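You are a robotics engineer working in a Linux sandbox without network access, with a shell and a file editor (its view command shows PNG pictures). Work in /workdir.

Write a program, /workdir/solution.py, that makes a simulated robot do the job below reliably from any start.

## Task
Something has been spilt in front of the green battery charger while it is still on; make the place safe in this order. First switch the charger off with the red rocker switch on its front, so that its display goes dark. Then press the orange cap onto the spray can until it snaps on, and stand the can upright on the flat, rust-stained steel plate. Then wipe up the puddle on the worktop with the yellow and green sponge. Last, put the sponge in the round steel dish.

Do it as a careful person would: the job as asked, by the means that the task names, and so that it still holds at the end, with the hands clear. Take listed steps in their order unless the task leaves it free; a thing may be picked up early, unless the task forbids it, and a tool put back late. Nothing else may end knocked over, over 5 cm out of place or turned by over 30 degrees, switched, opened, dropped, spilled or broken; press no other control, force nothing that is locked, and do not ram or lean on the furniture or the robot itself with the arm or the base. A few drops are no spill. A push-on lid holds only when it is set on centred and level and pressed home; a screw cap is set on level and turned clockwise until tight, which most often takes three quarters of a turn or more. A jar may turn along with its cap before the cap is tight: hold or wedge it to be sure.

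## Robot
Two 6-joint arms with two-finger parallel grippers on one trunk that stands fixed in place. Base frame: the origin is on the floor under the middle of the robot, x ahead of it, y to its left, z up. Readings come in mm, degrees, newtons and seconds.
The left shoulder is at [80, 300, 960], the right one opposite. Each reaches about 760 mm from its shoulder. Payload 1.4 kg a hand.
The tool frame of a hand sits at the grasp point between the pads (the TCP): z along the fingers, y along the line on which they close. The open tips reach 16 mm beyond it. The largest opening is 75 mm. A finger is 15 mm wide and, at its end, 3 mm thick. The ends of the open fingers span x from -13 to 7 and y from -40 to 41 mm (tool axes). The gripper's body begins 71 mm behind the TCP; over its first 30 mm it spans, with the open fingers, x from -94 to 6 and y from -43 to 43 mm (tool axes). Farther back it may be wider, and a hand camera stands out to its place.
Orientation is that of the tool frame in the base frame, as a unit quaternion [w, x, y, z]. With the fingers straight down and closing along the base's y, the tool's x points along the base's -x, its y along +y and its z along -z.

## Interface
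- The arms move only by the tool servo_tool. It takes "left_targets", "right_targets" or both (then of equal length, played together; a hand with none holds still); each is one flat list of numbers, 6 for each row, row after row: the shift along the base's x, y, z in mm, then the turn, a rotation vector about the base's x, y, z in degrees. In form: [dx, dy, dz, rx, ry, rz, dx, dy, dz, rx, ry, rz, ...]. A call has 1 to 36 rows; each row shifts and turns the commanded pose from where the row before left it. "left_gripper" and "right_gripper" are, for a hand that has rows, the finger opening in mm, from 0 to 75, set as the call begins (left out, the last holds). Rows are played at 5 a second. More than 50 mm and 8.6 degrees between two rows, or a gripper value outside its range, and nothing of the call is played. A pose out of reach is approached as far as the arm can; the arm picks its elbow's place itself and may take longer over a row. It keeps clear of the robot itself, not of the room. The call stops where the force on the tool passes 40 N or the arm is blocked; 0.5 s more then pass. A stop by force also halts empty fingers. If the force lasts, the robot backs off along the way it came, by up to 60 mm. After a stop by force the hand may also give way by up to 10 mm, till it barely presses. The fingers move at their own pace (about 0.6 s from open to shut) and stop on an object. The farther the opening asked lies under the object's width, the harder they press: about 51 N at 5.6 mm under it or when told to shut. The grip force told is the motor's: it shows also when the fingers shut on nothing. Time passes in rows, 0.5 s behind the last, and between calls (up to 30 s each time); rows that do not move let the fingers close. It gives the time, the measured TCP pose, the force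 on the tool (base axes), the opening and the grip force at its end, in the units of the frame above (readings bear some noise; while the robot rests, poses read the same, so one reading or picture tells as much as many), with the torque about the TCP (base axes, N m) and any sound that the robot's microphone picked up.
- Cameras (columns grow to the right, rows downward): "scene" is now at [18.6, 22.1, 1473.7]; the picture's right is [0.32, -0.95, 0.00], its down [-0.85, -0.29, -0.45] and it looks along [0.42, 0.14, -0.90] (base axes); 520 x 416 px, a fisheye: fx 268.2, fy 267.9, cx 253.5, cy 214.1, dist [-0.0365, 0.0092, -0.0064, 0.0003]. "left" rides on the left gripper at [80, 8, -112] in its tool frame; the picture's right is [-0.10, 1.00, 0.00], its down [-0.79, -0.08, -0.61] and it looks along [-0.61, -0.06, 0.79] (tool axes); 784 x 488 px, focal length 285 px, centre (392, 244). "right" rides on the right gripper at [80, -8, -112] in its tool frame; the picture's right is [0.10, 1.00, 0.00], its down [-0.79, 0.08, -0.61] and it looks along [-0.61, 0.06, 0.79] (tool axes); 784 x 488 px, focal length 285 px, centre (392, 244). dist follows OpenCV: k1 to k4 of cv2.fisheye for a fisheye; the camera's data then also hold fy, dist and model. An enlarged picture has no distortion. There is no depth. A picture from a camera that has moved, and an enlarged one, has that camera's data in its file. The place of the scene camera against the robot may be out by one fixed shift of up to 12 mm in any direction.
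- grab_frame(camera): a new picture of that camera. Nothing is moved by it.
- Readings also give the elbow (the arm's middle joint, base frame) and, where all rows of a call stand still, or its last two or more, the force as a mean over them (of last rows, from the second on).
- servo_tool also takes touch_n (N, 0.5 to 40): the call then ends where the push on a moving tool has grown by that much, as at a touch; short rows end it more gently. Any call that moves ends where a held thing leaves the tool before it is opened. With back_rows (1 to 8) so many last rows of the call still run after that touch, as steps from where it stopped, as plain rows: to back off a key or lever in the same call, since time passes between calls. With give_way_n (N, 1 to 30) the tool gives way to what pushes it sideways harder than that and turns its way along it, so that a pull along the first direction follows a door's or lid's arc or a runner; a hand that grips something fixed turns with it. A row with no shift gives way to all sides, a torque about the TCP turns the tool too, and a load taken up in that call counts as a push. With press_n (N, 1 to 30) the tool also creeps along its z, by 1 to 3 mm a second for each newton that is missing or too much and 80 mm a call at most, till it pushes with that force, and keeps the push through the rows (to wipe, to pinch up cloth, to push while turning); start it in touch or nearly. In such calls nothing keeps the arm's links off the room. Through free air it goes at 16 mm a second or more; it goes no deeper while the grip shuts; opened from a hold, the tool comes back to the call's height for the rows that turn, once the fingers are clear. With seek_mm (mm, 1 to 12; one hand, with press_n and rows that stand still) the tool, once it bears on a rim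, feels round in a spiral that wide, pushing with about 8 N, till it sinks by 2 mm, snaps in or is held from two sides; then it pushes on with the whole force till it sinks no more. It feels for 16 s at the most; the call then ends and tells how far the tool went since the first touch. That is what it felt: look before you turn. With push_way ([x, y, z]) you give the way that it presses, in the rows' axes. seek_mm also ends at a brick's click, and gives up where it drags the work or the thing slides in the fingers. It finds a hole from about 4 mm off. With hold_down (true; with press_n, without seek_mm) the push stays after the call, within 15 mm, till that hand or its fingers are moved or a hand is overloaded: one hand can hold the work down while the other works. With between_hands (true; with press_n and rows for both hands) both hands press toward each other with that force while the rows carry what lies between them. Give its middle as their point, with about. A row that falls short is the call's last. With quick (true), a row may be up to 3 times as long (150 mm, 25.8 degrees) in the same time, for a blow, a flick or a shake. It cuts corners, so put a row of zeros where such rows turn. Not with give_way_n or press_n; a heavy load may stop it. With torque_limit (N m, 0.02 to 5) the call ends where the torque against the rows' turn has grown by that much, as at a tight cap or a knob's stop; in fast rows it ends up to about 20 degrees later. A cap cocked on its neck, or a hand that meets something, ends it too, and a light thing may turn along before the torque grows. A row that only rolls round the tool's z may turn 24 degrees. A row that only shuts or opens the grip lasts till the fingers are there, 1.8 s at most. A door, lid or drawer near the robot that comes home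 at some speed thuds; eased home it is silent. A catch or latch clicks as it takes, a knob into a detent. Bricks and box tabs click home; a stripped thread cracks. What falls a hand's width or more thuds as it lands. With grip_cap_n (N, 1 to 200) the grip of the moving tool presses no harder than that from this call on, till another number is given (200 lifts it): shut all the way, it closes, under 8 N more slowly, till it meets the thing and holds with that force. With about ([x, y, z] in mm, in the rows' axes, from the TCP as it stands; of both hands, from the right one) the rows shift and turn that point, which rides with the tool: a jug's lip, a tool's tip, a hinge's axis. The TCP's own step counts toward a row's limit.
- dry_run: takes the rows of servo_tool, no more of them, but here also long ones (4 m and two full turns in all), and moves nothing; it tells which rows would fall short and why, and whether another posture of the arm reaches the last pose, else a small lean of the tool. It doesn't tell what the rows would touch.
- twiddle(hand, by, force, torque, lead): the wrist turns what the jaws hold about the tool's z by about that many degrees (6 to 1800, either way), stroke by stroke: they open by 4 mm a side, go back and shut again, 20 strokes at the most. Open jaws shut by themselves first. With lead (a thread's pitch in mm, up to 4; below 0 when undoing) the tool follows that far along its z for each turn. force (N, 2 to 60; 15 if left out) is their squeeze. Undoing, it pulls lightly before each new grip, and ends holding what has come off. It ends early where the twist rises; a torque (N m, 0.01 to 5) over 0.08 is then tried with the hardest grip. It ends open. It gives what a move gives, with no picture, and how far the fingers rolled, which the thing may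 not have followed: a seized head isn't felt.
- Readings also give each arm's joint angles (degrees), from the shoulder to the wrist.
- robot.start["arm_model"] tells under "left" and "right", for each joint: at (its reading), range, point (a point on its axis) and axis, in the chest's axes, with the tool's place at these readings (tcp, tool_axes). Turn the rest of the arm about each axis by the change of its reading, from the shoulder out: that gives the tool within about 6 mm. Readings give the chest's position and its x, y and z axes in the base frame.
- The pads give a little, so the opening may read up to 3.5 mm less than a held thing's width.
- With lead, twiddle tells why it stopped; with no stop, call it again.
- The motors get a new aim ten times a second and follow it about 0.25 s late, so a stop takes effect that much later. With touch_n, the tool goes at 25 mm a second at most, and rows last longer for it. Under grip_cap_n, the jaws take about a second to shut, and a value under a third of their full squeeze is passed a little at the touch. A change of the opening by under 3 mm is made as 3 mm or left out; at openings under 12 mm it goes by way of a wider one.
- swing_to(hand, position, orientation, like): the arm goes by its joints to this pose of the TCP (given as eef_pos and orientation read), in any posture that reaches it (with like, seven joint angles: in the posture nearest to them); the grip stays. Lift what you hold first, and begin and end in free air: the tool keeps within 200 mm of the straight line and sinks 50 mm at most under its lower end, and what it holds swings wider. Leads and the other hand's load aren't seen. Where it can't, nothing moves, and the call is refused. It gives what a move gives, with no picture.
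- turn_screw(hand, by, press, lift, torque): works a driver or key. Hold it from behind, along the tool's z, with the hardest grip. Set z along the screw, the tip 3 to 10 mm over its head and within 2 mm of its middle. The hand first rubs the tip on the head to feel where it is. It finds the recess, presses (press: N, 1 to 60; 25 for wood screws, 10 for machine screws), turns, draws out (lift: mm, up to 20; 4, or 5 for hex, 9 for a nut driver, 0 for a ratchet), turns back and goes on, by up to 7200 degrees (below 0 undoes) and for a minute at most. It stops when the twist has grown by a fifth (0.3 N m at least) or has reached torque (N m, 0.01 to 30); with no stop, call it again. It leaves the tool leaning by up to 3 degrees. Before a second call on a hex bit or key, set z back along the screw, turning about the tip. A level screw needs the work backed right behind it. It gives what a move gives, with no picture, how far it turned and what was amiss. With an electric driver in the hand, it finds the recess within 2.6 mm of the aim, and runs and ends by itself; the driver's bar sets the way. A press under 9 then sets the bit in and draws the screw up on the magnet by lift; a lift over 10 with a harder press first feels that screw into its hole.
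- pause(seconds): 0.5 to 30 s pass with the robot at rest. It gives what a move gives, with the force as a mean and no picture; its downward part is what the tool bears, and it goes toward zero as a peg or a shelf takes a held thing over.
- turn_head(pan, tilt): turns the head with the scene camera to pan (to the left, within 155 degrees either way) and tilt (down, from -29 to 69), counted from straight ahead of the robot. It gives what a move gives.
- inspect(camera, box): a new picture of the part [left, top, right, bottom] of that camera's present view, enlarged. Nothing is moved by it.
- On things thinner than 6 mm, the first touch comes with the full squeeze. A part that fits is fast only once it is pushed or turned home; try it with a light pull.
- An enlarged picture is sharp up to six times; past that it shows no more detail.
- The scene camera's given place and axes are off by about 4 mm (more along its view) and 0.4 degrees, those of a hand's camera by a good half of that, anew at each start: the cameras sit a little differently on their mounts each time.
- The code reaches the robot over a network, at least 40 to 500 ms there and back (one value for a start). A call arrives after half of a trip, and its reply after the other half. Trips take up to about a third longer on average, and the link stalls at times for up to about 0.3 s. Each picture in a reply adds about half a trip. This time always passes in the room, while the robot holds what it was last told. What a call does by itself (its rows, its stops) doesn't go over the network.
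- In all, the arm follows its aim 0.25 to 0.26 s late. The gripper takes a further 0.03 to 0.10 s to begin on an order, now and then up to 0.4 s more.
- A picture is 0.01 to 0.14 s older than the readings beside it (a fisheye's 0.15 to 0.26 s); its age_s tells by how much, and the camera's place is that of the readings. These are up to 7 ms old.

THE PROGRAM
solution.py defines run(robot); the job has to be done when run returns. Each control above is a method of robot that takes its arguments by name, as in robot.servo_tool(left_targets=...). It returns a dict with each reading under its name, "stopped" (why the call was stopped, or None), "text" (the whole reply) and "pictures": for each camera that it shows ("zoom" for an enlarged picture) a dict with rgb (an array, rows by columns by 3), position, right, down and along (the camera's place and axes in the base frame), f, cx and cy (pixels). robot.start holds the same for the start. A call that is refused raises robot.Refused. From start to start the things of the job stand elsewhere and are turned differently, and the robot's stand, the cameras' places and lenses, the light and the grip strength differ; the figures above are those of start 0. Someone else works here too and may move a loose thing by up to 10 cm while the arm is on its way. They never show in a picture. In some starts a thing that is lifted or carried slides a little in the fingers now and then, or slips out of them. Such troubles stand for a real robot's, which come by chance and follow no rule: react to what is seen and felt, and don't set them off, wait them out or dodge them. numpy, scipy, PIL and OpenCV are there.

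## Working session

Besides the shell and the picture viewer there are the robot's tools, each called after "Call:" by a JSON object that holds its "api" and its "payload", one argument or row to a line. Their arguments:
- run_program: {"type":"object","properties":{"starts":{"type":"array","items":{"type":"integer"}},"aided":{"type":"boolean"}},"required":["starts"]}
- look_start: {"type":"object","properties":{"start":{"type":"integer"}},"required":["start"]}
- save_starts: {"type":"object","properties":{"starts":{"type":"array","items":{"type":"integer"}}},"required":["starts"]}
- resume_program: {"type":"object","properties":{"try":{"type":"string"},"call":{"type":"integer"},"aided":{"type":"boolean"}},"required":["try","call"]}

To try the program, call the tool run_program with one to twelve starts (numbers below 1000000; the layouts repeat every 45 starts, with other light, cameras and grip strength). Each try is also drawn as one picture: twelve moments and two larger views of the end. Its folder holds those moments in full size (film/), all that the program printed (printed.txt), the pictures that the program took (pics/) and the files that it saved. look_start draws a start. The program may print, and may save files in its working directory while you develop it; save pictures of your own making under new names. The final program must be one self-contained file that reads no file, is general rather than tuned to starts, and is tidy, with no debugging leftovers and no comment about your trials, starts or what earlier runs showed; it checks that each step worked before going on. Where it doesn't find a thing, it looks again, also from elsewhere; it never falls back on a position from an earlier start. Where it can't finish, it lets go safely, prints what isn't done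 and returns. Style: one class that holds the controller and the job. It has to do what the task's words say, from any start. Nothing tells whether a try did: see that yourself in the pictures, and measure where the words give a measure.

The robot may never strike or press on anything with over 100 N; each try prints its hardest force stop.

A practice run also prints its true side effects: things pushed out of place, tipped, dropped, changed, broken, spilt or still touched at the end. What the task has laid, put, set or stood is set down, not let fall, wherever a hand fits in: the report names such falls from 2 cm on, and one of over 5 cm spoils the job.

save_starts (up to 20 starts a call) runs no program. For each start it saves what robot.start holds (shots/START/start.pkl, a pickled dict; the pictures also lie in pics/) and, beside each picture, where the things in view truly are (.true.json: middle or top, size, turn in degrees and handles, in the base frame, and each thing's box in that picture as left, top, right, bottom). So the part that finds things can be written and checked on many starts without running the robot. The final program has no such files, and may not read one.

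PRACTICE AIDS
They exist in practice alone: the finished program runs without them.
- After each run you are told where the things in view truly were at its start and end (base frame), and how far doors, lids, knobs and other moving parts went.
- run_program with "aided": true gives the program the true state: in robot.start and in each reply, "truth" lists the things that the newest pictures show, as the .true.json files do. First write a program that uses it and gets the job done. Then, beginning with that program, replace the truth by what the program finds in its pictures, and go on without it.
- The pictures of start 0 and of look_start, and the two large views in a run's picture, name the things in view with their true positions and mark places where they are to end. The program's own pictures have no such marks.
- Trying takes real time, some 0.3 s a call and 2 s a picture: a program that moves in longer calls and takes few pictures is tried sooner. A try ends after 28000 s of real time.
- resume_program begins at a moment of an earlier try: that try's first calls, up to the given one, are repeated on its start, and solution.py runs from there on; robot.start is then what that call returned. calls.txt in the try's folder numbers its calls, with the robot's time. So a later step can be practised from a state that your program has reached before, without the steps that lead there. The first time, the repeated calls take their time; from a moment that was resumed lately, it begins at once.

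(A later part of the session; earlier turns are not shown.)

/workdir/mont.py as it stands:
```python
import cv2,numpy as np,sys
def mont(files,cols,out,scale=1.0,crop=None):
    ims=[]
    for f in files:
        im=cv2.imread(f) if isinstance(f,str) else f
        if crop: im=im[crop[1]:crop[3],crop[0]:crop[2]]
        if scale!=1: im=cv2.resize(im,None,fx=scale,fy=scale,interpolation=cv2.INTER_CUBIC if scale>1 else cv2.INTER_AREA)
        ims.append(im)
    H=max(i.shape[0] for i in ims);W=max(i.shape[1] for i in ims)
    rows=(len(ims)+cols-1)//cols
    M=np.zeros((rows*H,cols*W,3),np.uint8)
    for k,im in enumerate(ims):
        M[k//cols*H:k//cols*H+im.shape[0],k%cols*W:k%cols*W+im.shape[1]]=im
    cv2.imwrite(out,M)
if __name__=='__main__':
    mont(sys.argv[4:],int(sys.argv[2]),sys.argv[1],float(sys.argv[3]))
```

```bash
cd /workdir; sed -n '/def plan_turn/,$p' dev/p6_job.py; cat dev/dbg.py dev/sum.py dev/ed.py dev/fake.py dev/lib.py
```

```text
    def plan_turn(self, hand):
        """A grasp, a place and a turn with which the sponge can be laid so that the hand can work with it."""
        sponge = self.things["sponge"]
        choices = grid(np.add.outer([0, 180], [-14, -7, 0, 7, 14]).ravel(), np.arange(-30, 55, 6),
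                       [-15, -10, -5, 0, 5, 10, 15], [-18, 0, 18])
        merit = self.sponge_grasps(hand, sponge, choices)[2]
        choices = choices[np.argsort(-merit)[:60]]
        merit, plans = np.sort(merit)[::-1][:60], []
        for spot in self.free_spots(sponge[0], 62, "sponge")[:60:4]:
            for yaw in range(-90, 91, 15):
                laid = spot, turn([0, 0, yaw]) @ sponge[1]
                both = np.minimum(merit, self.sponge_grasps(hand, laid, choices)[2] + 3)
                worth = both.max() + min(self.working_grasp(hand, laid)[1], 20) - 0.03 * (apart(spot, sponge[0]) + abs(yaw))
                plans.append((worth, both.max(), choices[np.argmax(both)], spot, yaw))
        if not plans or max(plans, key=lambda plan: plan[0])[1] < -8:
            raise RuntimeError("there is no free way to the sponge")
        return max(plans, key=lambda plan: plan[0])[2:]

    def grasp_sponge(self, hand, choice):
        def grasp():
            return [part[0] for part in self.sponge_grasps(hand, self.things["sponge"], choice[None])[:2]]

        place, axes = grasp()
        self.grip(hand, 75)
        self.travel(hand, place - 45 * axes[:, 2] + 50 * UP, axes)
        self.sight(hand, "sponge", 36)
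        place, axes = grasp()
        self.settle(hand, place - 10 * axes[:, 2] + 26 * UP, axes, -UP, 3)
        self.sight(hand, "sponge", 10)
        self.settle(hand, *grasp(), -UP, 2.5, 8)
        self.take_up(hand, "sponge", 40)
        self.move(hand, self.pose(hand)[0] + 20 * UP, step=10)
        self.check_held(hand)

    def take_sponge(self, hand):
        """Takes the sponge to work with it, after laying it better if the hand cannot take it so as it lies."""
        choice, merit = self.working_grasp(hand, self.things["sponge"])
        if merit < 10:
            choice, spot, yaw = self.plan_turn(hand)
            self.grasp_sponge(hand, choice)
            self.place_held(hand, spot + 15 * UP, 4, yaw)
            self.set_down(hand, spot)
            self.park(hand)
            self.survey("sponge", "dish")
            choice, merit = self.working_grasp(hand, self.things["sponge"])
            if merit < 5:
                raise RuntimeError("the sponge lies badly for the hand")
        self.grasp_sponge(hand, choice)

    def find_wet(self):
        """The wet points of the worktop: the puddle, or what is left of it."""
        near = np.array([self.edge + 130, 0, WORKTOP]) if self.puddle is None else self.puddle.mean(0)
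        pic = self.look("scene", near, 260 if self.puddle is None else 130)
        patches = [patch for patch in wet_points(pic, self.obstacles("worktop")) if 15 < patch.mean(0)[0] - self.edge < 260]
        if self.puddle is None:
            if not patches or len(patches[0]) < 150:
                raise RuntimeError("the puddle is not to be seen")
            near = patches[0].mean(0)
        patches = [patch for patch in patches if apart(patch.mean(0), near) < 100]
        return np.vstack(patches) if patches else None

    def scrub(self, hand, wet):
        """Rubs the sponge to and fro over some points, lane by lane, with a light push."""
        middle = (wet.min(0) + wet.max(0)) / 2
        out, push = level(self.radial(hand, middle)), 4.0
        side = np.cross(UP, out)
        lane, stroke = np.abs((wet - middle) @ np.c_[out, side]).max(0) + [-15, 40]
        place, axes = self.pose_for_held(hand, middle, self.turn_outward(hand, middle))
        spheres, obstacles, stations = self.spheres(hand), self.obstacles("worktop"), []
        for offset in np.linspace(-max(lane, 12), max(lane, 12), max(int(lane / 20) + 2, 3)):
            line = place + offset * out + np.outer(np.arange(-stroke, stroke + 5, 10), side)
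            line = line[clearance(hand, line, np.array([axes] * len(line)), spheres, obstacles) > 8]
            stations += [*line, *line[-2::-1]]
        if len(stations) < 3:
            raise RuntimeError("there is no room to wipe")
        self.travel(hand, stations[0] + 25 * UP, axes, 20)
        self.check_held(hand)
        drags = 0.6 * push * uniform_filter1d(unit(np.diff(stations, axis=0, prepend=stations[:1])), 3, axis=0)
        path = [(stations[0] + rise * UP, axes, np.zeros(3)) for rise in (15, 10, 5, 0)]
        path += [(stations[0], axes, -share * push * UP) for share in (0.33, 0.66)]
        path += [(station, axes, drag - push * UP) for station, drag in zip(stations, drags)]
        path += [(stations[-1], axes, share * path[-1][2]) for share in (0.66, 0.33, 0)]
        self.follow(hand, path + [(stations[-1] + rise * UP, axes, np.zeros(3)) for rise in (10, 20, 30)])
        self.check_held(hand)
        self.travel(hand, place - (stroke + 70) * side - 20 * out + 60 * UP, axes, 20)

    def wipe(self, hand="right"):
        self.survey("dish", *[] if self.load[hand] else ["sponge"])
        if self.puddle is None:
            self.puddle = self.find_wet()
        if not self.load[hand]:
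            self.take_sponge(hand)
        wet = self.puddle
        for _ in range(3):
            self.scrub(hand, wet)
            wet = self.find_wet()
            if wet is None:
                return
        raise RuntimeError("the worktop is still wet")

    def stow_sponge(self, hand="right"):
        if not self.load[hand]:
            self.survey("sponge", "dish")
            self.take_sponge(hand)
        dish = self.things["dish"][0]
        self.travel(hand, *self.pose_for_held(hand, dish + (DISH_HEIGHT + 16) * UP, self.turn_outward(hand, dish)), 20)
        self.check_held(hand)
        self.set_down(hand, dish + DISH_FLOOR * UP)
        self.park(hand)
        self.survey("sponge", "dish")
        if apart(self.raised("sponge", DISH_FLOOR), self.things["dish"][0]) > 25:
            raise RuntimeError("the sponge is not in the dish")

    # ------------------------------------------------------------ the whole job

    def regroup(self):
        """After a mishap: notes what the hands still hold and takes them out of the way."""
        for hand in SIDE:
            if self.load[hand] and not self.gripping(hand):
                self.load[hand] = None
            if not self.load[hand]:
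                self.force[hand] = np.zeros(3)
                self.grip(hand, 75)
            self.park(hand)
            self.shift[hand], self.skew[hand] = np.zeros(3), np.eye(3)

    def let_go(self):
        """Sets down what the hands hold on a free part of the worktop."""
        for hand in SIDE:
            if self.load[hand]:
                self.survey()
                for spot in self.free_spots(np.array([self.edge + 90, 150 * SIDE[hand], WORKTOP]), 65)[:1]:
                    self.travel(hand, *self.pose_for_held(hand, spot + 25 * UP, self.turn_outward(hand, spot)))
                    self.set_down(hand, spot)
                    self.park(hand)

    def attempt(self, action):
        """Runs an action and tells whether it went through."""
        try:
            action()
        except (RuntimeError, self.robot.Refused) as trouble:
            print(f"Trouble: {trouble}.")
            return False
        return True

    def run(self):
        steps = {"switch the charger off": self.switch_off, "press the cap onto the can": self.cap_can,
                 "stand the can on the plate": self.stand_can, "wipe up the puddle": self.wipe,
                 "put the sponge in the dish": self.stow_sponge}
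        self.attempt(self.unfold)
        for words, step in list(steps.items()):
            for _ in range(5):
                if self.attempt(step):
                    del steps[words]
                    break
                self.attempt(self.regroup)
            else:
                self.attempt(self.let_go)
                print("Not done: " + "; ".join(steps) + ".")
                return
        print("The job is done.")


def run(robot):
    Job(robot).run()

import pickle, time, traceback, sys
np.set_printoptions(precision=1, suppress=True, linewidth=200)
_fit = fit
LOG = []
FITS = []
def fit(pic, outline, place, axes, shifts, slack):
    out = _fit(pic, outline, place, axes, shifts, slack)
    FITS.append((outline, place, axes, out))
    return out
def say(*a):
    LOG.append(' '.join(' '.join(str(x) for x in a).split()).replace('[ ', '[').replace(' ]', ']'))
def bare(pic):
    return {k: v for k, v in pic.items() if k in ('rgb','position','right','down','along','f','cx','cy')}
def caller():
    names = [f.name for f in traceback.extract_stack() if f.name not in ('servo','follow','move','settle','caller','attempt','run','place_held','measure','<module>')]
    return '/'.join(names[-2:])
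class Dbg(Job):
    count = 0
    def servo(self, hand, rows, **o):
        try: super().servo(hand, rows, **o)
        finally:
            p, a = self.pose(hand); w = np.sum(rows, 0)
            say(f"t{self.now['time']:.0f} {caller()} n{len(rows)} {w[:3]} > {p} op{self.opening(hand):.0f} g{self.now[hand+'_grip_force']:.0f}", self.now['stopped'] or '', self.now.get('heard', ''), *[l for l in self.now['text'].split('\n') if not l.startswith(('left', 'right', 'chest', 'time', 'head', 'heard', 'stop'))])
    def measure(self, pic, name, place, axes, *a, **k):
        try:
            return super().measure(pic, name, place, axes, *a, **k)
        finally:
            ol, p0, a0, (p, ax, sh) = FITS[-1]
            im = pic['rgb'][..., ::-1].copy()
            for P, N, c in ol(pic, p, ax):
                for u in project(pic, P): cv2.circle(im, (int(u[0]*16), int(u[1]*16)), 14, (0, 255, 0), -1, cv2.LINE_AA, 4)
            Dbg.count += 1; tag = f'fit{Dbg.count:02d}_{name.replace(" ", "")}'
            cv2.imwrite(tag + '.jpg', im[::-1, ::-1])
            pickle.dump((bare(pic), name, place, axes, a, k), open(tag + '.pkl', 'wb'))
            h = 126 * ('can' in name)
            say(f'  {tag} {caller()} d {p+h*ax[:,2]-place-h*axes[:,2]} rot {turn_between(axes,ax)} share {sh:.2f}')
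    def register(self, hand, *a, **k):
        super().register(hand, *a, **k)
        LOG[-1] += ' '.join(f' shift {self.shift[hand]} skew {turn_between(np.eye(3), self.skew[hand])}'.split(' ')).replace('  ', ' ')
    def settle(self, hand, place, axes, way, within=1.8, step=15.0):
        n = len(LOG)
        try: super().settle(hand, place, axes, way, within, step)
        finally:
            k = len(LOG) - n; LOG[-1] += ' '.join(f' SETTLE x{k} w{within} miss {step_between(self.pose(hand), (place, axes))} bias {self.bias[hand][:3]}'.split(' ')).replace('  ', ' ')
    def look(self, camera, middle, radius):
        self.last = super().look(camera, middle, radius)
        if camera == 'scene':
            Dbg.count += 1; tag = f'sc{Dbg.count:02d}'
            pickle.dump(bare(self.last), open(tag + '.pkl', 'wb')); self.tag = tag
        return self.last
    def survey(self, *a, **k):
        try: return super().survey(*a, **k)
        finally: say('SURVEY', self.tag, self.edge, *[f'{n} {p[:2]} {heading(ax[:,0]):.0f};' for n, (p, ax) in self.things.items()])
    def display_glow(self, hand):
        g = super().display_glow(hand); say('GLOW', g); return g
    def find_wet(self):
        w = super().find_wet(); say('WET', self.tag, None if w is None else (len(w), w.min(0)[:2], w.max(0)[:2]))
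        if self.puddle is None: pickle.dump(w, open('puddle.pkl', 'wb'))
        return w
    def attempt(self, action):
        def wrapped():
            try: action()
            except Exception as e:
                say('TROUBLE', action.__name__, repr(e)); raise
        say('STEP', action.__name__)
        return super().attempt(wrapped)
def flush():
    open('log.txt', 'w').write('\n'.join(LOG) + '\n')
def run(robot):
    try: Dbg(robot).run()
    finally: flush()
import sys,glob,re,numpy as np
for d in sorted(glob.glob(f'runs/{sys.argv[1]}_start*'),key=lambda d:int(d.split('start')[1])):
    try: L=open(d+'/log.txt').read().split('\n')
    except OSError: print(d,'no log'); continue
    S=[(int(m[1]),float(m[2]),np.linalg.norm([float(x) for x in m[3].split()[:3]])) for l in L for m in [re.search(r'SETTLE x(\d+) w([\d.]+) miss \[([^\]]*)\]',l)] if m]
    low=[f"{l.split()[0]}:{m[1]}" for l in L for m in [re.search(r'share ([\d.]+)',l)] if m and float(m[1])<0.62 and 'charger' not in l]
    ev=[]
    for l in L:
        if l.startswith('TROUBLE'): ev.append(l[8:].replace('RuntimeError','')[:110])
        if 'press_rocker/press' in l: ev.append('click' if 'click' in l else 'NOCLICK')
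        if 'snap_cap/press' in l: ev.append('snap' if l.rstrip().endswith('snap') else 'NOSNAP')
        if l.startswith('WET'): ev.append('wet '+l.split()[2].strip('(,'))
        if 'thud' in l or 'stopped' in l: ev.append('['+l[:30]+'..'+l[l.find(' g'):][:70]+']')
    print(d.split('start')[1],f'settles {len(S)} x{np.mean([s[0] for s in S]):.1f} unmet',[f'{s[2]:.1f}/{s[1]}' for s in S if s[2]>s[1]],low,'; '.join(ev))
def sub(p, pairs):
    p='/workdir/dev/'+p; s=open(p).read()
    for a,b in pairs:
        assert s.count(a)==1,(s.count(a),a)
        s=s.replace(a,b)
    open(p,'w').write(s)
def between(p, start, end, new):
    p='/workdir/dev/'+p; s=open(p).read(); a=s.index(start); b=s.index(end,a+1) if end else len(s)
    open(p,'w').write(s[:a]+new+s[b:])
exec(open('dev/lib.py').read()); exec(open('dev/p6_job.py').read())
def fake(i):
    T=truth(i); j=Job.__new__(Job); sw=np.array(T['charger switch']['centre'])
    j.shift={h:np.zeros(3) for h in SIDE}; j.skew={h:np.eye(3) for h in SIDE}; j.edge=sw[0]-219
    j.things={'charger':(sw+[81,60,-69],np.eye(3)),'can':(foot(T,'brake cleaner can'),np.eye(3)),'cap':(foot(T,'lid'),np.eye(3)),'plate':(foot(T,'steel plate'),turn([0,0,T['steel plate']['yaw']])),
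      'sponge':(foot(T,'sponge'),turn([0,0,sponge_yaw(T['sponge'])])),'dish':(foot(T,'steel parts dish'),np.eye(3))}
    j.sw=sw
    return j
import sys,json,pickle,glob,os
sys.path.insert(0,'/workdir')
from mont import mont
for f in ('p0_head','p1_geom','p2_vis','p3_shapes','p4_arm','p5_find'): exec(open(f'/workdir/dev/{f}.py').read())
np.set_printoptions(precision=1,suppress=True,linewidth=170)
def truth(i): return {t['name']:t for t in json.load(open(f'/workdir/shots/{i%45}/pics/000_scene.true.json'))['things']}
def foot(T,n): return np.r_[T[n]['centre'][:2],910.0]
def sponge_yaw(t):
    c=np.array(t['corners'])[:,:2]; e=[c[1]-c[0],c[2]-c[1]]; e.sort(key=np.linalg.norm); return heading(e[1])
def draw(im,pic,parts,col=(0,255,0)):
    for P,N,c in parts:
        for u in project(pic,P): cv2.circle(im,(int(u[0]*16),int(u[1]*16)),10,col,-1,cv2.LINE_AA,4)
def tiltv(ax): return turn_between(np.eye(3),swing(UP,ax[:,2]))[:2]
```

```bash
cd /workdir; cat dev/p2_vis.py dev/p3_shapes.py; cat dev/e7.py; cat dev/an10.py
```

```text
# ---------------------------------------------------------------- pictures

def project(pic, points):
    """Pixels of base frame points, in a plain or a fisheye picture."""
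    seen = (np.asarray(points, float) - pic["position"]) @ np.array([pic["right"], pic["down"], pic["along"]]).T
    scale = 1 / np.maximum(seen[..., 2], 1.0)
    if pic.get("model") == "fisheye":
        across = np.maximum(np.hypot(seen[..., 0], seen[..., 1]), 1e-9)
        angle = np.arctan2(across, seen[..., 2])
        scale = angle * np.polyval([*pic["dist"][::-1], 1.0], angle ** 2) / across
    return seen[..., :2] * scale[..., None] * [pic["f"], pic.get("fy", pic["f"])] + [pic["cx"] - 0.5, pic["cy"] - 0.5]


def rays(pic, pixels):
    flat = (np.asarray(pixels, float) - [pic["cx"] - 0.5, pic["cy"] - 0.5]) / pic["f"]
    return unit(flat @ np.array([pic["right"], pic["down"]]) + pic["along"])


def at_height(pic, pixels, height):
    """Where the rays of these pixels meet a level plane."""
    way = rays(pic, pixels)
    return pic["position"] + way * ((height - pic["position"][2]) / way[..., 2:])


def carried(pic, rotation, shift):
    """The same picture, with its camera's pose told in another frame."""
    return dict(pic, position=rotation @ pic["position"] + shift,
                **{way: rotation @ pic[way] for way in ("right", "down", "along")})


def sample(image, pixels):
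    """Image values at fractional pixels; zero outside the picture."""
    flat = np.float32(pixels).reshape(-1, 2)
    padded = np.vstack([flat, np.zeros((-len(flat) % 512, 2), np.float32)]).reshape(-1, 512, 2)
    values = cv2.remap(image, padded, None, cv2.INTER_LINEAR).reshape(-1, *image.shape[2:])
    return values[:len(flat)].reshape(*np.shape(pixels)[:-1], *image.shape[2:])


def in_picture(pic, pixels, margin=0.0):
    size = np.array(pic["rgb"].shape[1::-1])
    return np.all((pixels >= margin) & (pixels <= size - 1 - margin), -1)


def develop(pic):
    """Adds a white-balanced image and soft masks of the job's colours to a picture."""
    image = cv2.GaussianBlur(np.float32(pic["rgb"]) / 255, (0, 0), 0.9)
    top, bottom = image.max(2), image.min(2)
    pale = (top - bottom < 0.2 * top) & (top > 0.35) & (top < 0.97)
    if pale.mean() > 0.03:
        white = np.median(image[pale], 0)
        image = image * np.float32(white.mean() / white)
    hue, saturation, value = cv2.split(cv2.cvtColor(image, cv2.COLOR_RGB2HSV))
    masks = {}
    for name, (middle, spread, least) in COLOURS.items():
        masks[name] = np.float32(np.clip((spread - np.abs(wrap(hue - middle))) / (0.3 * spread), 0, 1)
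                                 * np.clip((saturation - least) / min(least, 0.12), 0, 1) * np.clip((value - 0.06) / 0.06, 0, 1))
    masks["sponge"] = np.minimum(masks["green"] + masks["yellow"], 1)
    masks["plate"] = np.minimum(masks["steel"] + masks["rust"], 1) * np.clip((value - 0.15) / 0.1, 0, 1)
    masks["glow"] *= np.clip((value - 0.45) / 0.1, 0, 1)
    return dict(pic, image=image, value=value, saturation=saturation, **masks)


def blobs(mask, least):
    """Pixel lists of the patches of a soft mask, the largest first."""
    count, labels, stats, _ = cv2.connectedComponentsWithStats(np.uint8(mask > 0.5))
    order = sorted(range(1, count), key=lambda k: -stats[k, cv2.CC_STAT_AREA])
    return [np.argwhere(labels == k)[:, ::-1] for k in order if stats[k, cv2.CC_STAT_AREA] >= least]


def edge_points(pic, line, colour, middle, spacing=1.5):
    """Evenly spaced points on a 3D polyline, with picture normals that point away from a middle."""
    along = np.r_[0, np.cumsum(np.linalg.norm(np.diff(project(pic, line), axis=0), axis=1))]
    step = spacing * pic["f"] / np.linalg.norm(line[0] - pic["position"])
    marks = np.arange(step / 2, max(along[-1], step), step)
    points, ahead = (np.stack([np.interp(marks + d, along, line[:, k]) for k in range(3)], 1) for d in (0, 0.01))
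    pixels = project(pic, points)
    normals = unit(project(pic, ahead) - pixels) @ [[0, 1], [-1, 0]]
    normals *= np.sign(np.sum(normals * (pixels - project(pic, middle))))
    return points, normals, colour


def hull_edge(pic, points, colour):
    corners = cv2.convexHull(np.float32(project(pic, points)), returnPoints=False)[:, 0]
    return edge_points(pic, points[np.r_[corners, corners[0]]], colour, points.mean(0))


def cap_outline(pic, place, axes):
    return [hull_edge(pic, place + CAP_SHAPE @ axes.T, "orange")]


def rocker_outline(pic, place, axes):
    return [hull_edge(pic, place + ROCKER_SHAPE @ axes.T, "red")]


def charger_outline(pic, place, axes):
    return [hull_edge(pic, place + CHARGER_SHAPE @ axes.T, "teal")]


def plate_outline(pic, place, axes):
    return [hull_edge(pic, place + PLATE_SHAPE @ axes.T, "plate")]


def sponge_outline(pic, place, axes):
    return [hull_edge(pic, place + SPONGE_SHAPE @ axes.T, "sponge"),
            hull_edge(pic, place + SPONGE_SHAPE[SPONGE_SHAPE[:, 2] >= SPONGE_SEAM] @ axes.T, "green")]


def can_outline(pic, place, axes):
    """The upper edge of the label's orange band and the can's flanks."""
    eye = (pic["position"] - place) @ axes
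    facing, half = heading(eye), np.degrees(np.arccos(CAN_RADIUS / max(np.hypot(eye[0], eye[1]), 40)))

    def edge(angles, heights, colour, inner):
        line = np.array([CAN_RADIUS * level(facing + a) + h * UP for a, h in np.broadcast(angles, heights)])
        return edge_points(pic, place + line @ axes.T, colour, place + axes @ (CAN_RADIUS * level(facing) + inner * UP))

    parts = [edge(np.linspace(-0.8, 0.8, 25) * half, BAND_TOP, "orange", 60)]
    for side in (-half, half):
        parts.append(edge(side, [BAND_TOP - 3, BAND_TOP - 12], "orange", BAND_TOP - 6))
        parts.append(edge(side, [BAND_TOP - 13, 6], None, 60))
    return parts


def capped_can_outline(pic, place, axes):
    """The can with the top and the sides of its cap, unless the hand is so near that it hides them."""
    if apart(pic["position"], place) < 218:
        return can_outline(pic, place, axes)
    points, normals, colour = cap_outline(pic, place + CAP_SEAT * axes[:, 2], axes)[0]
    upper = (points - place) @ axes[:, 2] > CAP_SEAT + 2
    return can_outline(pic, place, axes) + [(points[upper], normals[upper], colour)]


def best_shift(pic, parts, shifts, gap):
    """The shift that best puts each edge on a contrast, with its colour, if it has one, inside it only."""
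    score, window = np.zeros(len(shifts)), (int(gap) | 1,) * 2
    for points, normals, colour in parts:
        layer = cv2.blur(pic[colour or "value"], window)
        pixels, step = project(pic, points[::2] + shifts[:, None]), gap * normals[::2]
        if colour:
            gain = sample(layer, pixels - step) - sample(layer, pixels + step)
        else:
            gain = 0.12 * np.minimum(np.abs(sample(layer, pixels - step / 2) - sample(layer, pixels + step / 2)) / 0.15, 1)
        score += np.sum(gain * in_picture(pic, pixels, gap), 1)
    return shifts[np.argmax(score)]


def find_edges(pic, points, normals, colour, reach):
    """How far along each normal the picture's edge lies, in pixels, and how sure that is."""
    offsets = np.arange(-np.ceil(reach) - 4, np.ceil(reach) + 5)
    pixels = project(pic, points)[:, None] + offsets[:, None] * normals[:, None]
    strip = sample(pic["image"], pixels)
    change = strip[:, 2:] - strip[:, :-2]
    if colour in ("orange", "red"):
        change = 1.5 * change - 1.25 * change.mean(2, keepdims=True)
    contrast = np.linalg.norm(change, axis=2) / (0.25 + strip[:, 1:-1].max(2))
    before, peak, after = contrast[:, 2:-4], contrast[:, 3:-3], contrast[:, 4:-2]
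    score = np.minimum(peak / 0.08, 1 + peak) * ((peak >= before) & (peak > after) & (peak > 0.025))
    if colour:
        mask = sample(pic[colour], pixels)
        score = score * np.clip(mask[:, :-8] - mask[:, 8:], 0, 1)
    score = score * np.exp(-0.5 * (offsets[4:-4] / reach) ** 2) * in_picture(pic, pixels[:, 4:-4], 4)
    best = np.arange(len(points)), np.argmax(score, 1)
    fine = 0.5 * (before[best] - after[best]) / np.minimum(before[best] - 2 * peak[best] + after[best], -1e-6)
    return offsets[4:-4][best[1]] + np.clip(fine, -1, 1), np.minimum(score[best], 1) * (1 if colour else 0.2)


def fit(pic, outline, place, axes, shifts, slack):
    """Fits a thing's outline to a picture, beginning with the best of some shifts.

    slack tells how free each of its three shifts (mm) and turns (degrees) is. Gives its
    place, its axes and the share of its coloured edges that the picture bears out.
    """
    pixel = pic["f"] / np.linalg.norm(place - pic["position"])
    place = place + best_shift(pic, outline(pic, place, axes), shifts, 2.5 * pixel)
    prior, moved, share = np.diag(1 / np.square(np.asarray(slack, float))), np.zeros(6), 0.0
    for millimetres in (5, 5, 4, 3, 2, 1.5, 1, 1):
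        reach = max(millimetres * pixel, 2.5)
        parts = outline(pic, place, axes)
        points, normals = (np.vstack([part[k] for part in parts]) for k in (0, 1))
        misses, sure = (np.hstack(column) for column in zip(*(find_edges(pic, *part, reach) for part in parts)))
        pixels = project(pic, points)
        nudges = [*np.eye(3), *(np.radians(np.cross(axis, points - place)) for axis in np.eye(3))]
        slopes = np.stack([np.sum((project(pic, points + 0.1 * n) - pixels) * normals, 1) / 0.1 for n in nudges], 1)
        step = np.zeros(6)
        for _ in range(4):
            weights = sure / (1 + ((misses - slopes @ step) / (0.35 * reach)) ** 2) ** 2 / (0.6 * pixel) ** 2
            step = np.linalg.solve(slopes.T @ (weights[:, None] * slopes) + prior,
                                   slopes.T @ (weights * misses) - prior @ moved)
        place, axes, moved = place + step[:3], turn(step[3:]) @ axes, moved + step
        coloured = np.hstack([np.full(len(part[0]), part[2] is not None) for part in parts])
        share = np.mean(((np.abs(misses - slopes @ step) < max(1.0 * pixel, 1.5)) & (sure > 0.15))[coloured])
    return place, axes, float(share)


CAP_SHAPE = np.vstack([ring(CAP_RADIUS, 0, 72)] + [
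    ring(CAP_RADIUS - 4.6 + 4.6 * np.cos(a), CAP_HEIGHT - 4.6 + 4.6 * np.sin(a), 72) for a in np.radians([0, 30, 60, 90])])
ROCKER_SHAPE = np.vstack([rounded_rectangle(34, 22, 2, depth)[:, ::-1] for depth in (0, 6.3)]) @ turn([0, 12, 0]).T
CHARGER_SHAPE = np.vstack([rounded_rectangle(CHARGER_SIZE[0] - 2 * inset, CHARGER_SIZE[1] - 2 * inset, 7 - inset, height)
                           for inset, height in ((2, 6), (0, 10), (0, CHARGER_SIZE[2] - 5), (4, CHARGER_SIZE[2]))])
PLATE_SHAPE = np.vstack([rounded_rectangle(*PLATE_SIZE[:2], 1, height) for height in (0, PLATE_SIZE[2])])
SPONGE_SHAPE = np.vstack([rounded_rectangle(SPONGE_SIZE[0] - 2 * inset, SPONGE_SIZE[1] - 2 * inset, 8.3 - inset, height)
                          for inset, height in ((1.8, 0), (0, 1.8), (0, SPONGE_SEAM), (0, 30.4), (1.8, 32.2))])
CAN_SHAPE = np.vstack([ring(CAN_RADIUS, height, 72) for height in np.linspace(0, CAP_SEAT + CAP_HEIGHT, 5)])
DIGITS = ROCKER_PLACE + grid([9], np.arange(60, 132, 2), np.arange(-12, 13, 2))

def run(robot):
    np.set_printoptions(precision=1, suppress=True, linewidth=200)
    class J(Job):
        def servo(self, hand, rows, **o):
            if self.v: print('DRY', self.robot.dry_run(**{hand + "_targets": np.ravel(rows).tolist()})['text'][:900])
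            super().servo(hand, rows, **o)
            if self.v: print('TEXT', [l for l in self.now['text'].split('\n') if not l.startswith(('chest', 'head', {'left': 'right_', 'right': 'left_'}[hand]))], list(self.now.keys())[-6:], 'lag', step_between(self.reading(hand), self.aim[hand]))
    j = J(robot); j.v = True
    j.move('left', np.array([250, 300, 1000.]), tool_axes(0, 10))
    j.v = False; h = 'right'
    j.move(h, np.array([250, -300, 1000.]), tool_axes(0, 10)); j.move(h, *parking(h)); j.v = True
    j.move(h, np.array([442, -253, 1018.]), tool_axes(100, 40))
exec(open('dev/lib.py').read()); exec(open('dev/p6_job.py').read())
j=Job.__new__(Job); ims=[]
_fit=fit
def fit(*a):
    global LAST
    LAST=_fit(*a); return LAST
for f in sorted(sum([glob.glob(a) for a in sys.argv[1:]],[])):
    pic,name,place,axes,a,k=pickle.load(open(f,'rb')); pic=develop(pic); span=a[0]
    s=f'{f[5:-4]} sp{span} d{apart(pic["position"],place):.0f}'
    for tilt in (3,):
        j.measure(pic,name,place,axes,span,0); p,ax,share=LAST
        h=126*('can' in name)
        s+=f' | {p+h*ax[:,2]-place-h*axes[:,2]} {turn_between(axes,ax)[:2]} {share:.2f}'
        if tilt==3:
            im=pic['rgb'][...,::-1].copy(); draw(im,pic,OUTLINES[name](pic,p,ax)); ims.append(im[::-1,::-1])
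    print(' '.join(s.split()))
mont(ims[:16],4,'v/m1.png',0.45)
```

```bash
cd /workdir; cut -c1-1300 runs/023_start4/printed.txt; ls runs/022_start7 | head -50; grep -n "rocker\|GLOW" runs/022_start7/log.txt | cut -c1-230 | head -50
```

```text
DRY left hand would fall short: row 1, 2, 3, 4, 5 (row 1: the arm would meet the robot's body; short by 26.0 mm and 7.0 degrees; another posture of the arm reaches the last pose)
TEXT ['time: 0.9', 'left_eef_pos: [245.1, 313.5, 875.9]', 'left_orientation: [0.336, 0.129, 0.931, 0.053]', 'left_wrist_force: [0.8, -0.4, -0.6]', 'left_wrist_torque: [-0.01, 0.01, 0.0]', 'left_opening: 74.9', 'left_grip_force: 0.0', 'left_joint angles: [0.4, -51.2, 0.0, 163.7, 27.7, 91.0, -15.7]', 'left_elbow: [-126.0, 300.9, 1125.9]', "left hand out of reach, approached as far as the arm can: row 1 (row 1: the arm would meet the robot's body; short by 26.0 mm and 7.0 degrees)", "left joints allow a turn about the tool's z of: [70.0, 0.0]"] ['right_elbow', "left joints allow a turn about the tool's z of", 'chest position', 'chest axes', 'head pan, tilt', 'pictures'] lag [  4.9 -14.  124.9  -7.8  29.9  14.7]
DRY right hand would fall short: row 20, 21, 22 (row 20: joint 4 at its end (1 is at the shoulder); short by 4.0 mm and 2.0 degrees; no clear posture reaches the last pose from here; it does with the tool turned by [2.0, -11.0, -10.0] degrees about the base axes)
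TEXT ['time: 10.1', 'right_eef_pos: [419.4, -278.1, 1027.9]', 'right_orientation: [0.273, -0.636, 0.686, 0.223]', 'right_wrist_force: [-1.6, -0.4, -0.2]', 'right_wrist_torque: [0.05, 0.01, -0.01]', 'right_opening: 74.9', 'right_grip_force: 0.1', 'right_joint angles: [-8.8, 18.3, 0.0, 75.1, 87.4, 48.7, -94.9]', 'right_elbow: [162.0, -316.1, 1211.1]', 'right hand out of reach, approached as far as the arm can: row 20 (row 20: joint 4 at its end (1 is at the shoulder); short by 3.0 mm and 2.0 degrees)', "right joints allow a turn about the tool's z of: [10.0, -20.0]"] ['right hand out of reach, approached as far as the arm can', "right joints allow a turn about the tool's z of", 'chest position', 'chest axes', 'head pan, tilt', 'pictures'] lag [ 22.4  25.5 -10.9  -1.6   2.6  15.6]
calls.txt
film
film.png
fit05_rocker.jpg
fit05_rocker.pkl
fit06_rocker.jpg
fit06_rocker.pkl
fit07_charger.jpg
fit07_charger.pkl
fit12_rocker.jpg
fit12_rocker.pkl
fit13_rocker.jpg
fit13_rocker.pkl
fit14_charger.jpg
fit14_charger.pkl
fit19_rocker.jpg
fit19_rocker.pkl
fit20_rocker.jpg
fit20_rocker.pkl
fit21_charger.jpg
fit21_charger.pkl
fit26_rocker.jpg
fit26_rocker.pkl
fit27_rocker.jpg
fit27_rocker.pkl
fit28_charger.jpg
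fit28_charger.pkl
fit32_cap.jpg
fit32_cap.pkl
fit33_cap.jpg
fit33_cap.pkl
fit34_cap.jpg
fit34_cap.pkl
fit35_cap.jpg
fit35_cap.pkl
fit36_cap.jpg
fit36_cap.pkl
fit37_can.jpg
fit37_can.pkl
fit38_cap.jpg
fit38_cap.pkl
fit39_can.jpg
fit39_can.pkl
fit40_cap.jpg
fit40_cap.pkl
fit41_can.jpg
fit41_can.pkl
fit48_cappedcan.jpg
fit48_cappedcan.pkl
fit49_cappedcan.jpg
8:t15 press_rocker/grip n5 [0. 0. 0.] > [237.5 521.3 1109.5] op0 g38
9:t19 press_rocker/travel n17 [257.1 -433.3 -65.7] > [498.2 90.3 1050.4] op0 g38
10:fit05_rocker press_rocker/sight d [10.2 -5.9 20.3] rot [0.1 -1.3 0.1] share 1.00 shift [-10.2  5.9 -20.3] skew [0. 0. 0.]
11:t22 switch_off/press_rocker n7 [58. 15.9 -15.9] > [544.2 108.9 1016.9] op0 g37 SETTLE x1 w4 miss [-0.4 0.7 -2.  0.3 0.5 0. ] bias [0. 0. 0.]
12:fit06_rocker press_rocker/sight d [-0.3 1.5 -4.5] rot [0.4 -0.2 -0.] share 1.00 shift [ -9.9  4.4 -15.8] skew [0. 0. 0.]
13:t24 switch_off/press_rocker n7 [33.2 22.6 -37.6] > [577.1 129.3 981.9] op0 g38
14:t25 switch_off/press_rocker n4 [1.5 0.3 -1.3] > [579.5 129.3 982.3] op0 g37
15:t26 switch_off/press_rocker n4 [-0.6 0.2 -1.6] > [579.1 129.8 981.5] op0 g38 SETTLE x3 w1.8 miss [-0.3 -0.2 -1.  0.2 0.2 0.1] bias [ 0.9 0.6 -2.9]
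16:t32 press_rocker/press n27 [15.2 -0.1 0.9] > [584.9 131.5 975.4] op0 g38
17:t33 switch_off/press_rocker n1 [-26.5 -1.7 3.1] > [569.9 131. 969.6] op0 g38
18:t35 switch_off/press_rocker n4 [-55.8 -32.6 61.] > [515.3 94.8 1029.2] op0 g38
22:GLOW 0.373691588640213
30:t53 press_rocker/grip n5 [0. 0. 0.] > [248.6 515.3 1122.] op0 g39
31:t57 press_rocker/travel n17 [243.9 -408.2 -79.] > [493.3 107.8 1048.1] op0 g39
32:fit12_rocker press_rocker/sight d [10.3 -3.2 18.] rot [1.2 -0.9 0.] share 1.00 shift [-10.3  3.2 -18. ] skew [0. 0. 0.]
33:t60 switch_off/press_rocker n7 [61.5 10.1 -14.9] > [540.5 120.5 1014.1] op0 g39 SETTLE x1 w4 miss [-0.1 -1.  1.1 -0.1 -0.5 -0.2] bias [ 0.9 0.6 -2.9]
34:fit13_rocker press_rocker/sight d [0.3 0.5 -3.6] rot [0.7 -0.1 -1.8] share 1.00 shift [-10.6  2.7 -14.4] skew [0. 0. 0.]
35:t62 switch_off/press_rocker n7 [35.6 14.1 -40.] > [579. 131.9 982.] op0 g40 SETTLE x1 w1.8 miss [-0.9 -0.4 -1.2 -0. -0. -0.2] bias [ 0.9 0.6 -2.9]
36:t68 press_rocker/press n27 [15.9 0.2 1.1] > [584.3 131.3 975.] op0 g39
37:t68 switch_off/press_rocker n1 [-27.5 -1.8 2.8] > [569.8 133.8 973.1] op0 g39
38:t70 switch_off/press_rocker n4 [-59.9 -19.6 61.] > [508.9 109.8 1031.2] op0 g39
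43:GLOW 0.32921743392944336
51:t90 press_rocker/grip n5 [0. 0. 0.] > [250.2 516.1 1121.1] op0 g40
52:t94 press_rocker/travel n17 [252.3 -416.7 -68.3] > [501.3 101.9 1058.4] op0 g40
53:fit19_rocker press_rocker/sight d [12.9 -3.7 16.7] rot [0.2 -1.3 -0.1] share 1.00 shift [-12.9  3.7 -16.7] skew [0. 0. 0.]
54:t96 switch_off/press_rocker n7 [59.9 12.8 -21.7] > [546.5 115.3 1020.2] op0 g40 SETTLE x1 w4 miss [-0.8 0.3 0.4 0.1 0. -0.3] bias [ 0.9 0.6 -2.9]
55:fit20_rocker press_rocker/sight d [-0.8 0.2 -4.] rot [0.3 -0.2 -0.] share 1.00 shift [-12.1  3.5 -12.7] skew [0. 0. 0.]
56:t98 switch_off/press_rocker n7 [30.3 16.7 -43.2] > [578.7 129.2 980.9] op0 g39
57:t100 switch_off/press_rocker n4 [0.4 1.3 1.] > [580.1 132.6 982.8] op0 g40
58:t101 switch_off/press_rocker n5 [-0.8 -1.4 -0.5] > [578.9 130.4 982.5] op0 g40 SETTLE x3 w1.8 miss [ 0.2 0.2 -0.5 0.  0.2 -0.2] bias [ 0.4 0.1 -2.6]
59:t107 press_rocker/press n27 [14.7 -0.8 0.2] > [584.5 129.1 976.9] op0 g39
60:t108 switch_off/press_rocker n1 [-25.6 -1.4 3.6] > [569.9 132.2 973.7] op0 g40
61:t109 switch_off/press_rocker n4 [-53.5 -24.3 67.9] > [517.9 103.6 1041.2] op0 g39
69:GLOW 0.3294278383255005
77:t132 press_rocker/grip n5 [0. 0. 0.] > [250.7 514.6 1122.3] op0 g40
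78:t136 press_rocker/travel n16 [241.7 -409. -76.6] > [491. 108.8 1049.9] op0 g39
79:fit26_rocker press_rocker/sight d [10. -2.9 17.9] rot [1. -0.8 -0.3] share 1.00 shift [-10.  2.9 -17.9] skew [0. 0. 0.]
80:t138 switch_off/press_rocker n7 [61.2 10.4 -15.] > [539.5 121.3 1017.5] op0 g39 SETTLE x1 w4 miss [ 0.9 -1.7 -2.2 -0.  0.7 -0.1] bias [ 1.1 0.9 15.3]
81:fit27_rocker press_rocker/sight d [0.4 0.4 -4.] rot [0.7 -0.1 -1.8] share 1.00 shift [-10.4  2.5 -13.9] skew [0. 0. 0.]
82:t140 switch_off/press_rocker n7 [35.8 14. -40.4] > [577. 132.6 983.7] op0 g39
83:t142 switch_off/press_rocker n4 [1. -0.9 -2.5] > [578.5 131.9 980.] op0 g39 SETTLE x2 w1.8 miss [-0.4 -0.4 0.9 0.2 -0.2 0.2] bias [ 2.1 -0. 12.8]
84:t148 press_rocker/press n27 [15.3 0.2 -1.] > [587.9 131.2 966.4] op0 g39 click
85:t149 switch_off/press_rocker n1 [-27. -1.7 4.9] > [570. 132.6 975.4] op0 g39
86:t150 switch_off/press_rocker n4 [-60.1 -19.4 61.] > [510.5 111.7 1031.5] op0 g39
91:GLOW 0.0
```

```bash
cd /workdir; sed -n 1,8p runs/022_start7/log.txt | cut -c1-260; sed -n 19,30p runs/022_start7/log.txt | cut -c1-260;  sed -n 61,78p runs/022_start7/log.txt | cut -c1-260; echo; for s in 022_start4 022_start5 022_start8 022_start9 022_start10 022_start11 020_start1 020_start2 020_start3; do echo $s; grep -B1 "press_rocker/press" runs/$s/log.txt | cut -c1-200; done
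```

```text
STEP unfold
t2 wrapped/unfold n5 [-57.1 -0.1 118.2] > [249. 298.8 999.6] op75 g0
t4 wrapped/unfold n10 [-8.3 221. 110.2] > [236.6 520.4 1110.3] op75 g0
t6 wrapped/unfold n5 [-57. -2.1 118.7] > [247.7 -299.3 998.7] op75 g0
t9 wrapped/unfold n10 [-8.2 -220.4 110.7] > [239.5 -520.5 1113.] op75 g0
STEP switch_off
SURVEY sc03 404.0 can [516.4 204.6] -0; cap [491.9 95.6] -0; charger [689.2 195.7] -1; plate [522.5 333.9] -2; sponge [450.9 -267.2] 92; dish [517.5 -407.5] 0;
t15 press_rocker/grip n5 [0. 0. 0.] > [237.5 521.3 1109.5] op0 g38
t39 display_glow/travel n18 [-222.5 474.8 56.9] > [290.7 570.8 1097.8] op0 g38
t41 display_glow/grip n5 [0. 0. 0.] > [290.9 571.1 1098.1] op75 g0
fit07_charger display_glow/display_glow d [45. -29.3 -95.4] rot [3.3 3.3 2.7] share 0.33
GLOW 0.373691588640213
TROUBLE switch_off RuntimeError('the display is still lit')
STEP regroup
t43 regroup/grip n5 [0. 0. 0.] > [291. 571.2 1098.1] op75 g0
t46 park/travel n10 [-51.3 -53. 11.] > [239.5 520.8 1104.8] op75 g0
t47 regroup/grip n5 [0. 0. 0.] > [239.8 -521.1 1113.4] op75 g0
STEP switch_off
SURVEY sc10 404.0 can [509.4 216.8] -0; cap [491.9 95.6] -0; charger [689. 195.6] -1; plate [522.6 333.9] -2; sponge [450.9 -267.2] 92; dish [517.5 -407.5] 0;
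t53 press_rocker/grip n5 [0. 0. 0.] > [248.6 515.3 1122.] op0 g39
t109 switch_off/press_rocker n4 [-53.5 -24.3 67.9] > [517.9 103.6 1041.2] op0 g39
t110 display_glow/travel n2 [2.1 -2.6 46.6] > [518.2 103.6 1082.4] op0 g39
t115 display_glow/travel n18 [-227.3 468.2 1.9] > [289.3 568.6 1080.1] op0 g39
t116 display_glow/travel n1 [0. 0. 0.] > [289.3 568.7 1080.1] op0 g39
t117 display_glow/travel n3 [0. 0. 0.] > [289.2 569. 1080.1] op0 g39
t118 display_glow/travel n3 [0.7 0.9 17.9] > [290.1 569.5 1099.1] op0 g39 SETTLE x2 w8 miss [-0.1 0.5 0.9 -0.5 0.1 0.2] bias [ 1.1 0.9 15.3]
t120 display_glow/grip n5 [0. 0. 0.] > [290.1 570. 1098.9] op75 g0
fit21_charger display_glow/display_glow d [42.6 -29.4 -91.4] rot [2.3 1.4 3.4] share 0.33
GLOW 0.3294278383255005
TROUBLE switch_off RuntimeError('the display is still lit')
STEP regroup
t122 regroup/grip n5 [0. 0. 0.] > [290.2 570.2 1098.7] op75 g0
t125 park/travel n10 [-51.3 -53. 11.8] > [238.8 518.9 1107.] op75 g0
t126 regroup/grip n5 [0. 0. 0.] > [239.8 -521.3 1113.7] op75 g0
STEP switch_off
SURVEY sc24 404.0 can [509.4 216.8] -0; cap [491.8 95.6] -0; charger [689. 195.5] -1; plate [522.6 333.9] -2; sponge [450.9 -267.2] 92; dish [517.5 -407.5] 0;
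t132 press_rocker/grip n5 [0. 0. 0.] > [250.7 514.6 1122.3] op0 g40
t136 press_rocker/travel n16 [241.7 -409. -76.6] > [491. 108.8 1049.9] op0 g39

022_start4
022_start5
022_start8
t32 switch_off/press_rocker n4 [0.2 -0.3 -3.5] > [636.2 170.9 980.1] op0 g41 SETTLE x2 w1.8 miss [ 1. -0.4 0.  0.1 0.2 -0. ] bias [ 0.2 -0.3 -3.5]
t39 press_rocker/press n27 [13.9 0.1 -0.1] > [649.9 166.8 965.1] op0 g40 click
022_start9
t26 switch_off/press_rocker n4 [1. 0.1 -2.1] > [641.1 126.1 979.4] op0 g40 SETTLE x2 w1.8 miss [-0.3 -0.1 -1.5 -0.2 0.1 0. ] bias [ 1.  0.1 -2.1]
t32 press_rocker/press n27 [15.2 0.2 1.4] > [652. 128.7 980.5] op0 g40
--
t64 switch_off/press_rocker n6 [40.3 17.1 -32.9] > [642. 127.9 978.5] op0 g41 SETTLE x1 w1.8 miss [-0.8 -0.7 0.7 0.1 0.1 0.1] bias [ 1.  0.1 -2.1]
t70 press_rocker/press n27 [15.7 0.8 -0.8] > [650.4 130.5 973.6] op0 g40
--
t102 switch_off/press_rocker n6 [40.1 17.1 -33.1] > [640.9 128. 979.1] op0 g40 SETTLE x1 w1.8 miss [ 0.3 -0.9 0.2 -0.2 0.1 0.1] bias [ 1.  0.1 -2.1]
t108 press_rocker/press n27 [14.6 1.1 -0.3] > [654.3 128.8 965.6] op0 g40 click
022_start10
t29 switch_off/press_rocker n7 [29.4 28.5 -31.7] > [581.9 172. 981.] op0 g35 SETTLE x1 w1.8 miss [ 0.8 0.6 1.1 -0.1 -0.3 0.3] bias [ 3.8 -7.6 -1.5]
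t35 press_rocker/press n27 [14.1 -0.9 -1.2] > [593.7 172. 978.7] op0 g35 click
022_start11
t31 switch_off/press_rocker n4 [1.1 -0.7 -2.5] > [640.7 127.3 983.5] op0 g39 SETTLE x2 w1.8 miss [-0.2 1.3 -1.1 0.1 0.  0.3] bias [ 1.2 -0.7 -2.5]
t37 press_rocker/press n27 [15.1 -1.3 1.] > [650.5 124.9 974.9] op0 g40 click
020_start1
t25 switch_off/press_rocker n1 [1.2 0.7 1.1] > [632.2 180.8 980.6] op0 g43
t32 press_rocker/press n28 [19.5 -1.5 -0.7] > [644.3 184.3 988.1] op0 g43
--
t62 switch_off/press_rocker n4 [35.1 27. -25.] > [631.5 180.7 980.4] op0 g44
t69 press_rocker/press n28 [17.1 0.5 -1.7] > [648.8 177.5 964.5] op0 g43 click
020_start2
t31 switch_off/press_rocker n1 [2.3 1. 3.4] > [689.9 173.1 979.6] op0 g39
t38 press_rocker/press n28 [20.1 -0.2 -5.8] > [708.1 172.3 966.7] op0 g39 click
020_start3
t24 switch_off/press_rocker n4 [41.1 10.8 -26.6] > [692.8 178.2 981.1] op0 g44
t30 press_rocker/press n28 [18.8 -0.4 -0.1] > [706. 178.9 984.9] op0 g44
--
t60 switch_off/press_rocker n1 [-0.9 1. -7.6] > [694.6 176.9 979.2] op0 g44
t66 press_rocker/press n28 [20. -0.7 4.8] > [710.6 174.3 961.7] op0 g44 click
```

```bash
cd /workdir; python3 -c "
import json
T=json.load(open('shots/7/pics/000_scene.true.json'))
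for t in T['things']: print(t)
" | cut -c1-600; python3 mont.py v/m1.png 4 0.6 runs/022_start7/fit05_rocker.jpg runs/022_start7/fit06_rocker.jpg runs/022_start7/fit13_rocker.jpg runs/022_start7/fit27_rocker.jpg runs/022_start6/fit*rocker.jpg
```

```text
{'name': 'charger switch', 'centre': [619.0, 130.0, 979.0], 'handles': [[615.0, 130.0, 980.0]], 'moves': 'turns', 'axis': [0.0, 1.0, 0.0], 'pivot': [624.0, 130.0, 978.0], 'now': 12.0, 'shut_open': [-12.0, 12.0], 'box': [232, 88, 241, 99]}
{'name': 'brake cleaner can', 'centre': [524.0, 200.0, 991.0], 'size': [66.0, 66.0, 162.0], 'yaw': 101.0, 'tilt': 0, 'foot_top_z': [910.0, 1071.0], 'box': [187, 85, 221, 140]}
{'name': 'steel plate', 'centre': [528.0, 327.0, 916.0], 'size': [150.0, 110.0, 12.0], 'yaw': 179.0, 'tilt': 0, 'foot_top_z': [910.0, 922.0], 'box': [145, 106, 192, 150]}
{'name': 'sponge', 'centre': [458.0, -275.0, 926.0], 'corners': [[489.0, -319.0, 913.0], [486.0, -229.0, 913.0], [427.0, -231.0, 927.0], [430.0, -321.0, 939.0]], 'top_z': 942.0, 'box': [357, 152, 394, 179]}
{'name': 'steel parts dish', 'centre': [525.0, -417.0, 931.0], 'size': [150.0, 146.0, 42.0], 'yaw': -176.0, 'tilt': 0, 'foot_top_z': [910.0, 952.0], 'box': [396, 131, 427, 143]}
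{'name': 'lid', 'centre': [500.0, 90.0, 933.0], 'size': [66.0, 66.0, 46.0], 'yaw': -90.0, 'tilt': 0, 'foot_top_z': [910.0, 955.0], 'box': [231, 122, 256, 150]}
{'name': 'socket case lid', 'centre': [571.0, 584.0, 920.0], 'handles': [[564.0, 390.0, 940.0]], 'moves': 'turns', 'axis': [-1.0, 0.03, 0.0], 'pivot': [578.0, 786.0, 951.0], 'now': -0.0, 'shut_open': [180.0, 0.0], 'box': [52, 72, 173, 166]}
{'name': 'sixth drawer', 'centre': [610.0, 530.0, 757.0], 'handles': [[406.0, 530.0, 700.0]], 'moves': 'slides', 'axis': [-1.0, 0.0, 0.0], 'now': 0.0, 'shut_open': [0.0, 420.0], 'box': [74, 156, 190, 203]}
{'name': 'eighth drawer', 'centre': [610.0, -555.0, 757.0], 'handles': [[406.0, -555.0, 700.0]], 'moves': 'slides', 'axis': [-1.0, 0.0, 0.0], 'now': 0.0, 'shut_open': [0.0, 420.0], 'box': [357, 196, 466, 238]}
{'name': 'battery charger', 'centre': [700.0, 190.0, 997.0], 'size': [220.0, 150.0, 173.0], 'yaw': -90.0, 'tilt': 0, 'foot_top_z': [910.0, 1083.0], 'handles': [[700.0, 190.0, 1075.0]], 'box': [175, 48, 261, 111]}
{'name': 'black charger lead', 'centre': [730.0, 186.0, 915.0], 'corners': [[753.0, 43.0, 927.0], [825.0, 300.0, 913.0], [677.0, 321.0, 913.0], [685.0, 34.0, 919.0]], 'top_z': 933.0, 'box': [180, 83, 272, 102]}
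{'name': 'red charger lead', 'centre': [717.0, 137.0, 921.0], 'corners': [[766.0, 46.0, 928.0], [731.0, 287.0, 913.0], [686.0, 276.0, 913.0], [704.0, 47.0, 937.0]], 'top_z': 960.0, 'box': [256, 75, 273, 97]}
{'name': 'seventh drawer', 'centre': [610.0, -1.0, 757.0], 'handles': [[406.0, -1.0, 700.0]], 'moves': 'slides', 'axis': [-1.0, 0.0, 0.0], 'now': 0.0, 'shut_open': [0.0, 420.0], 'box': [182, 171, 363, 219]}
```

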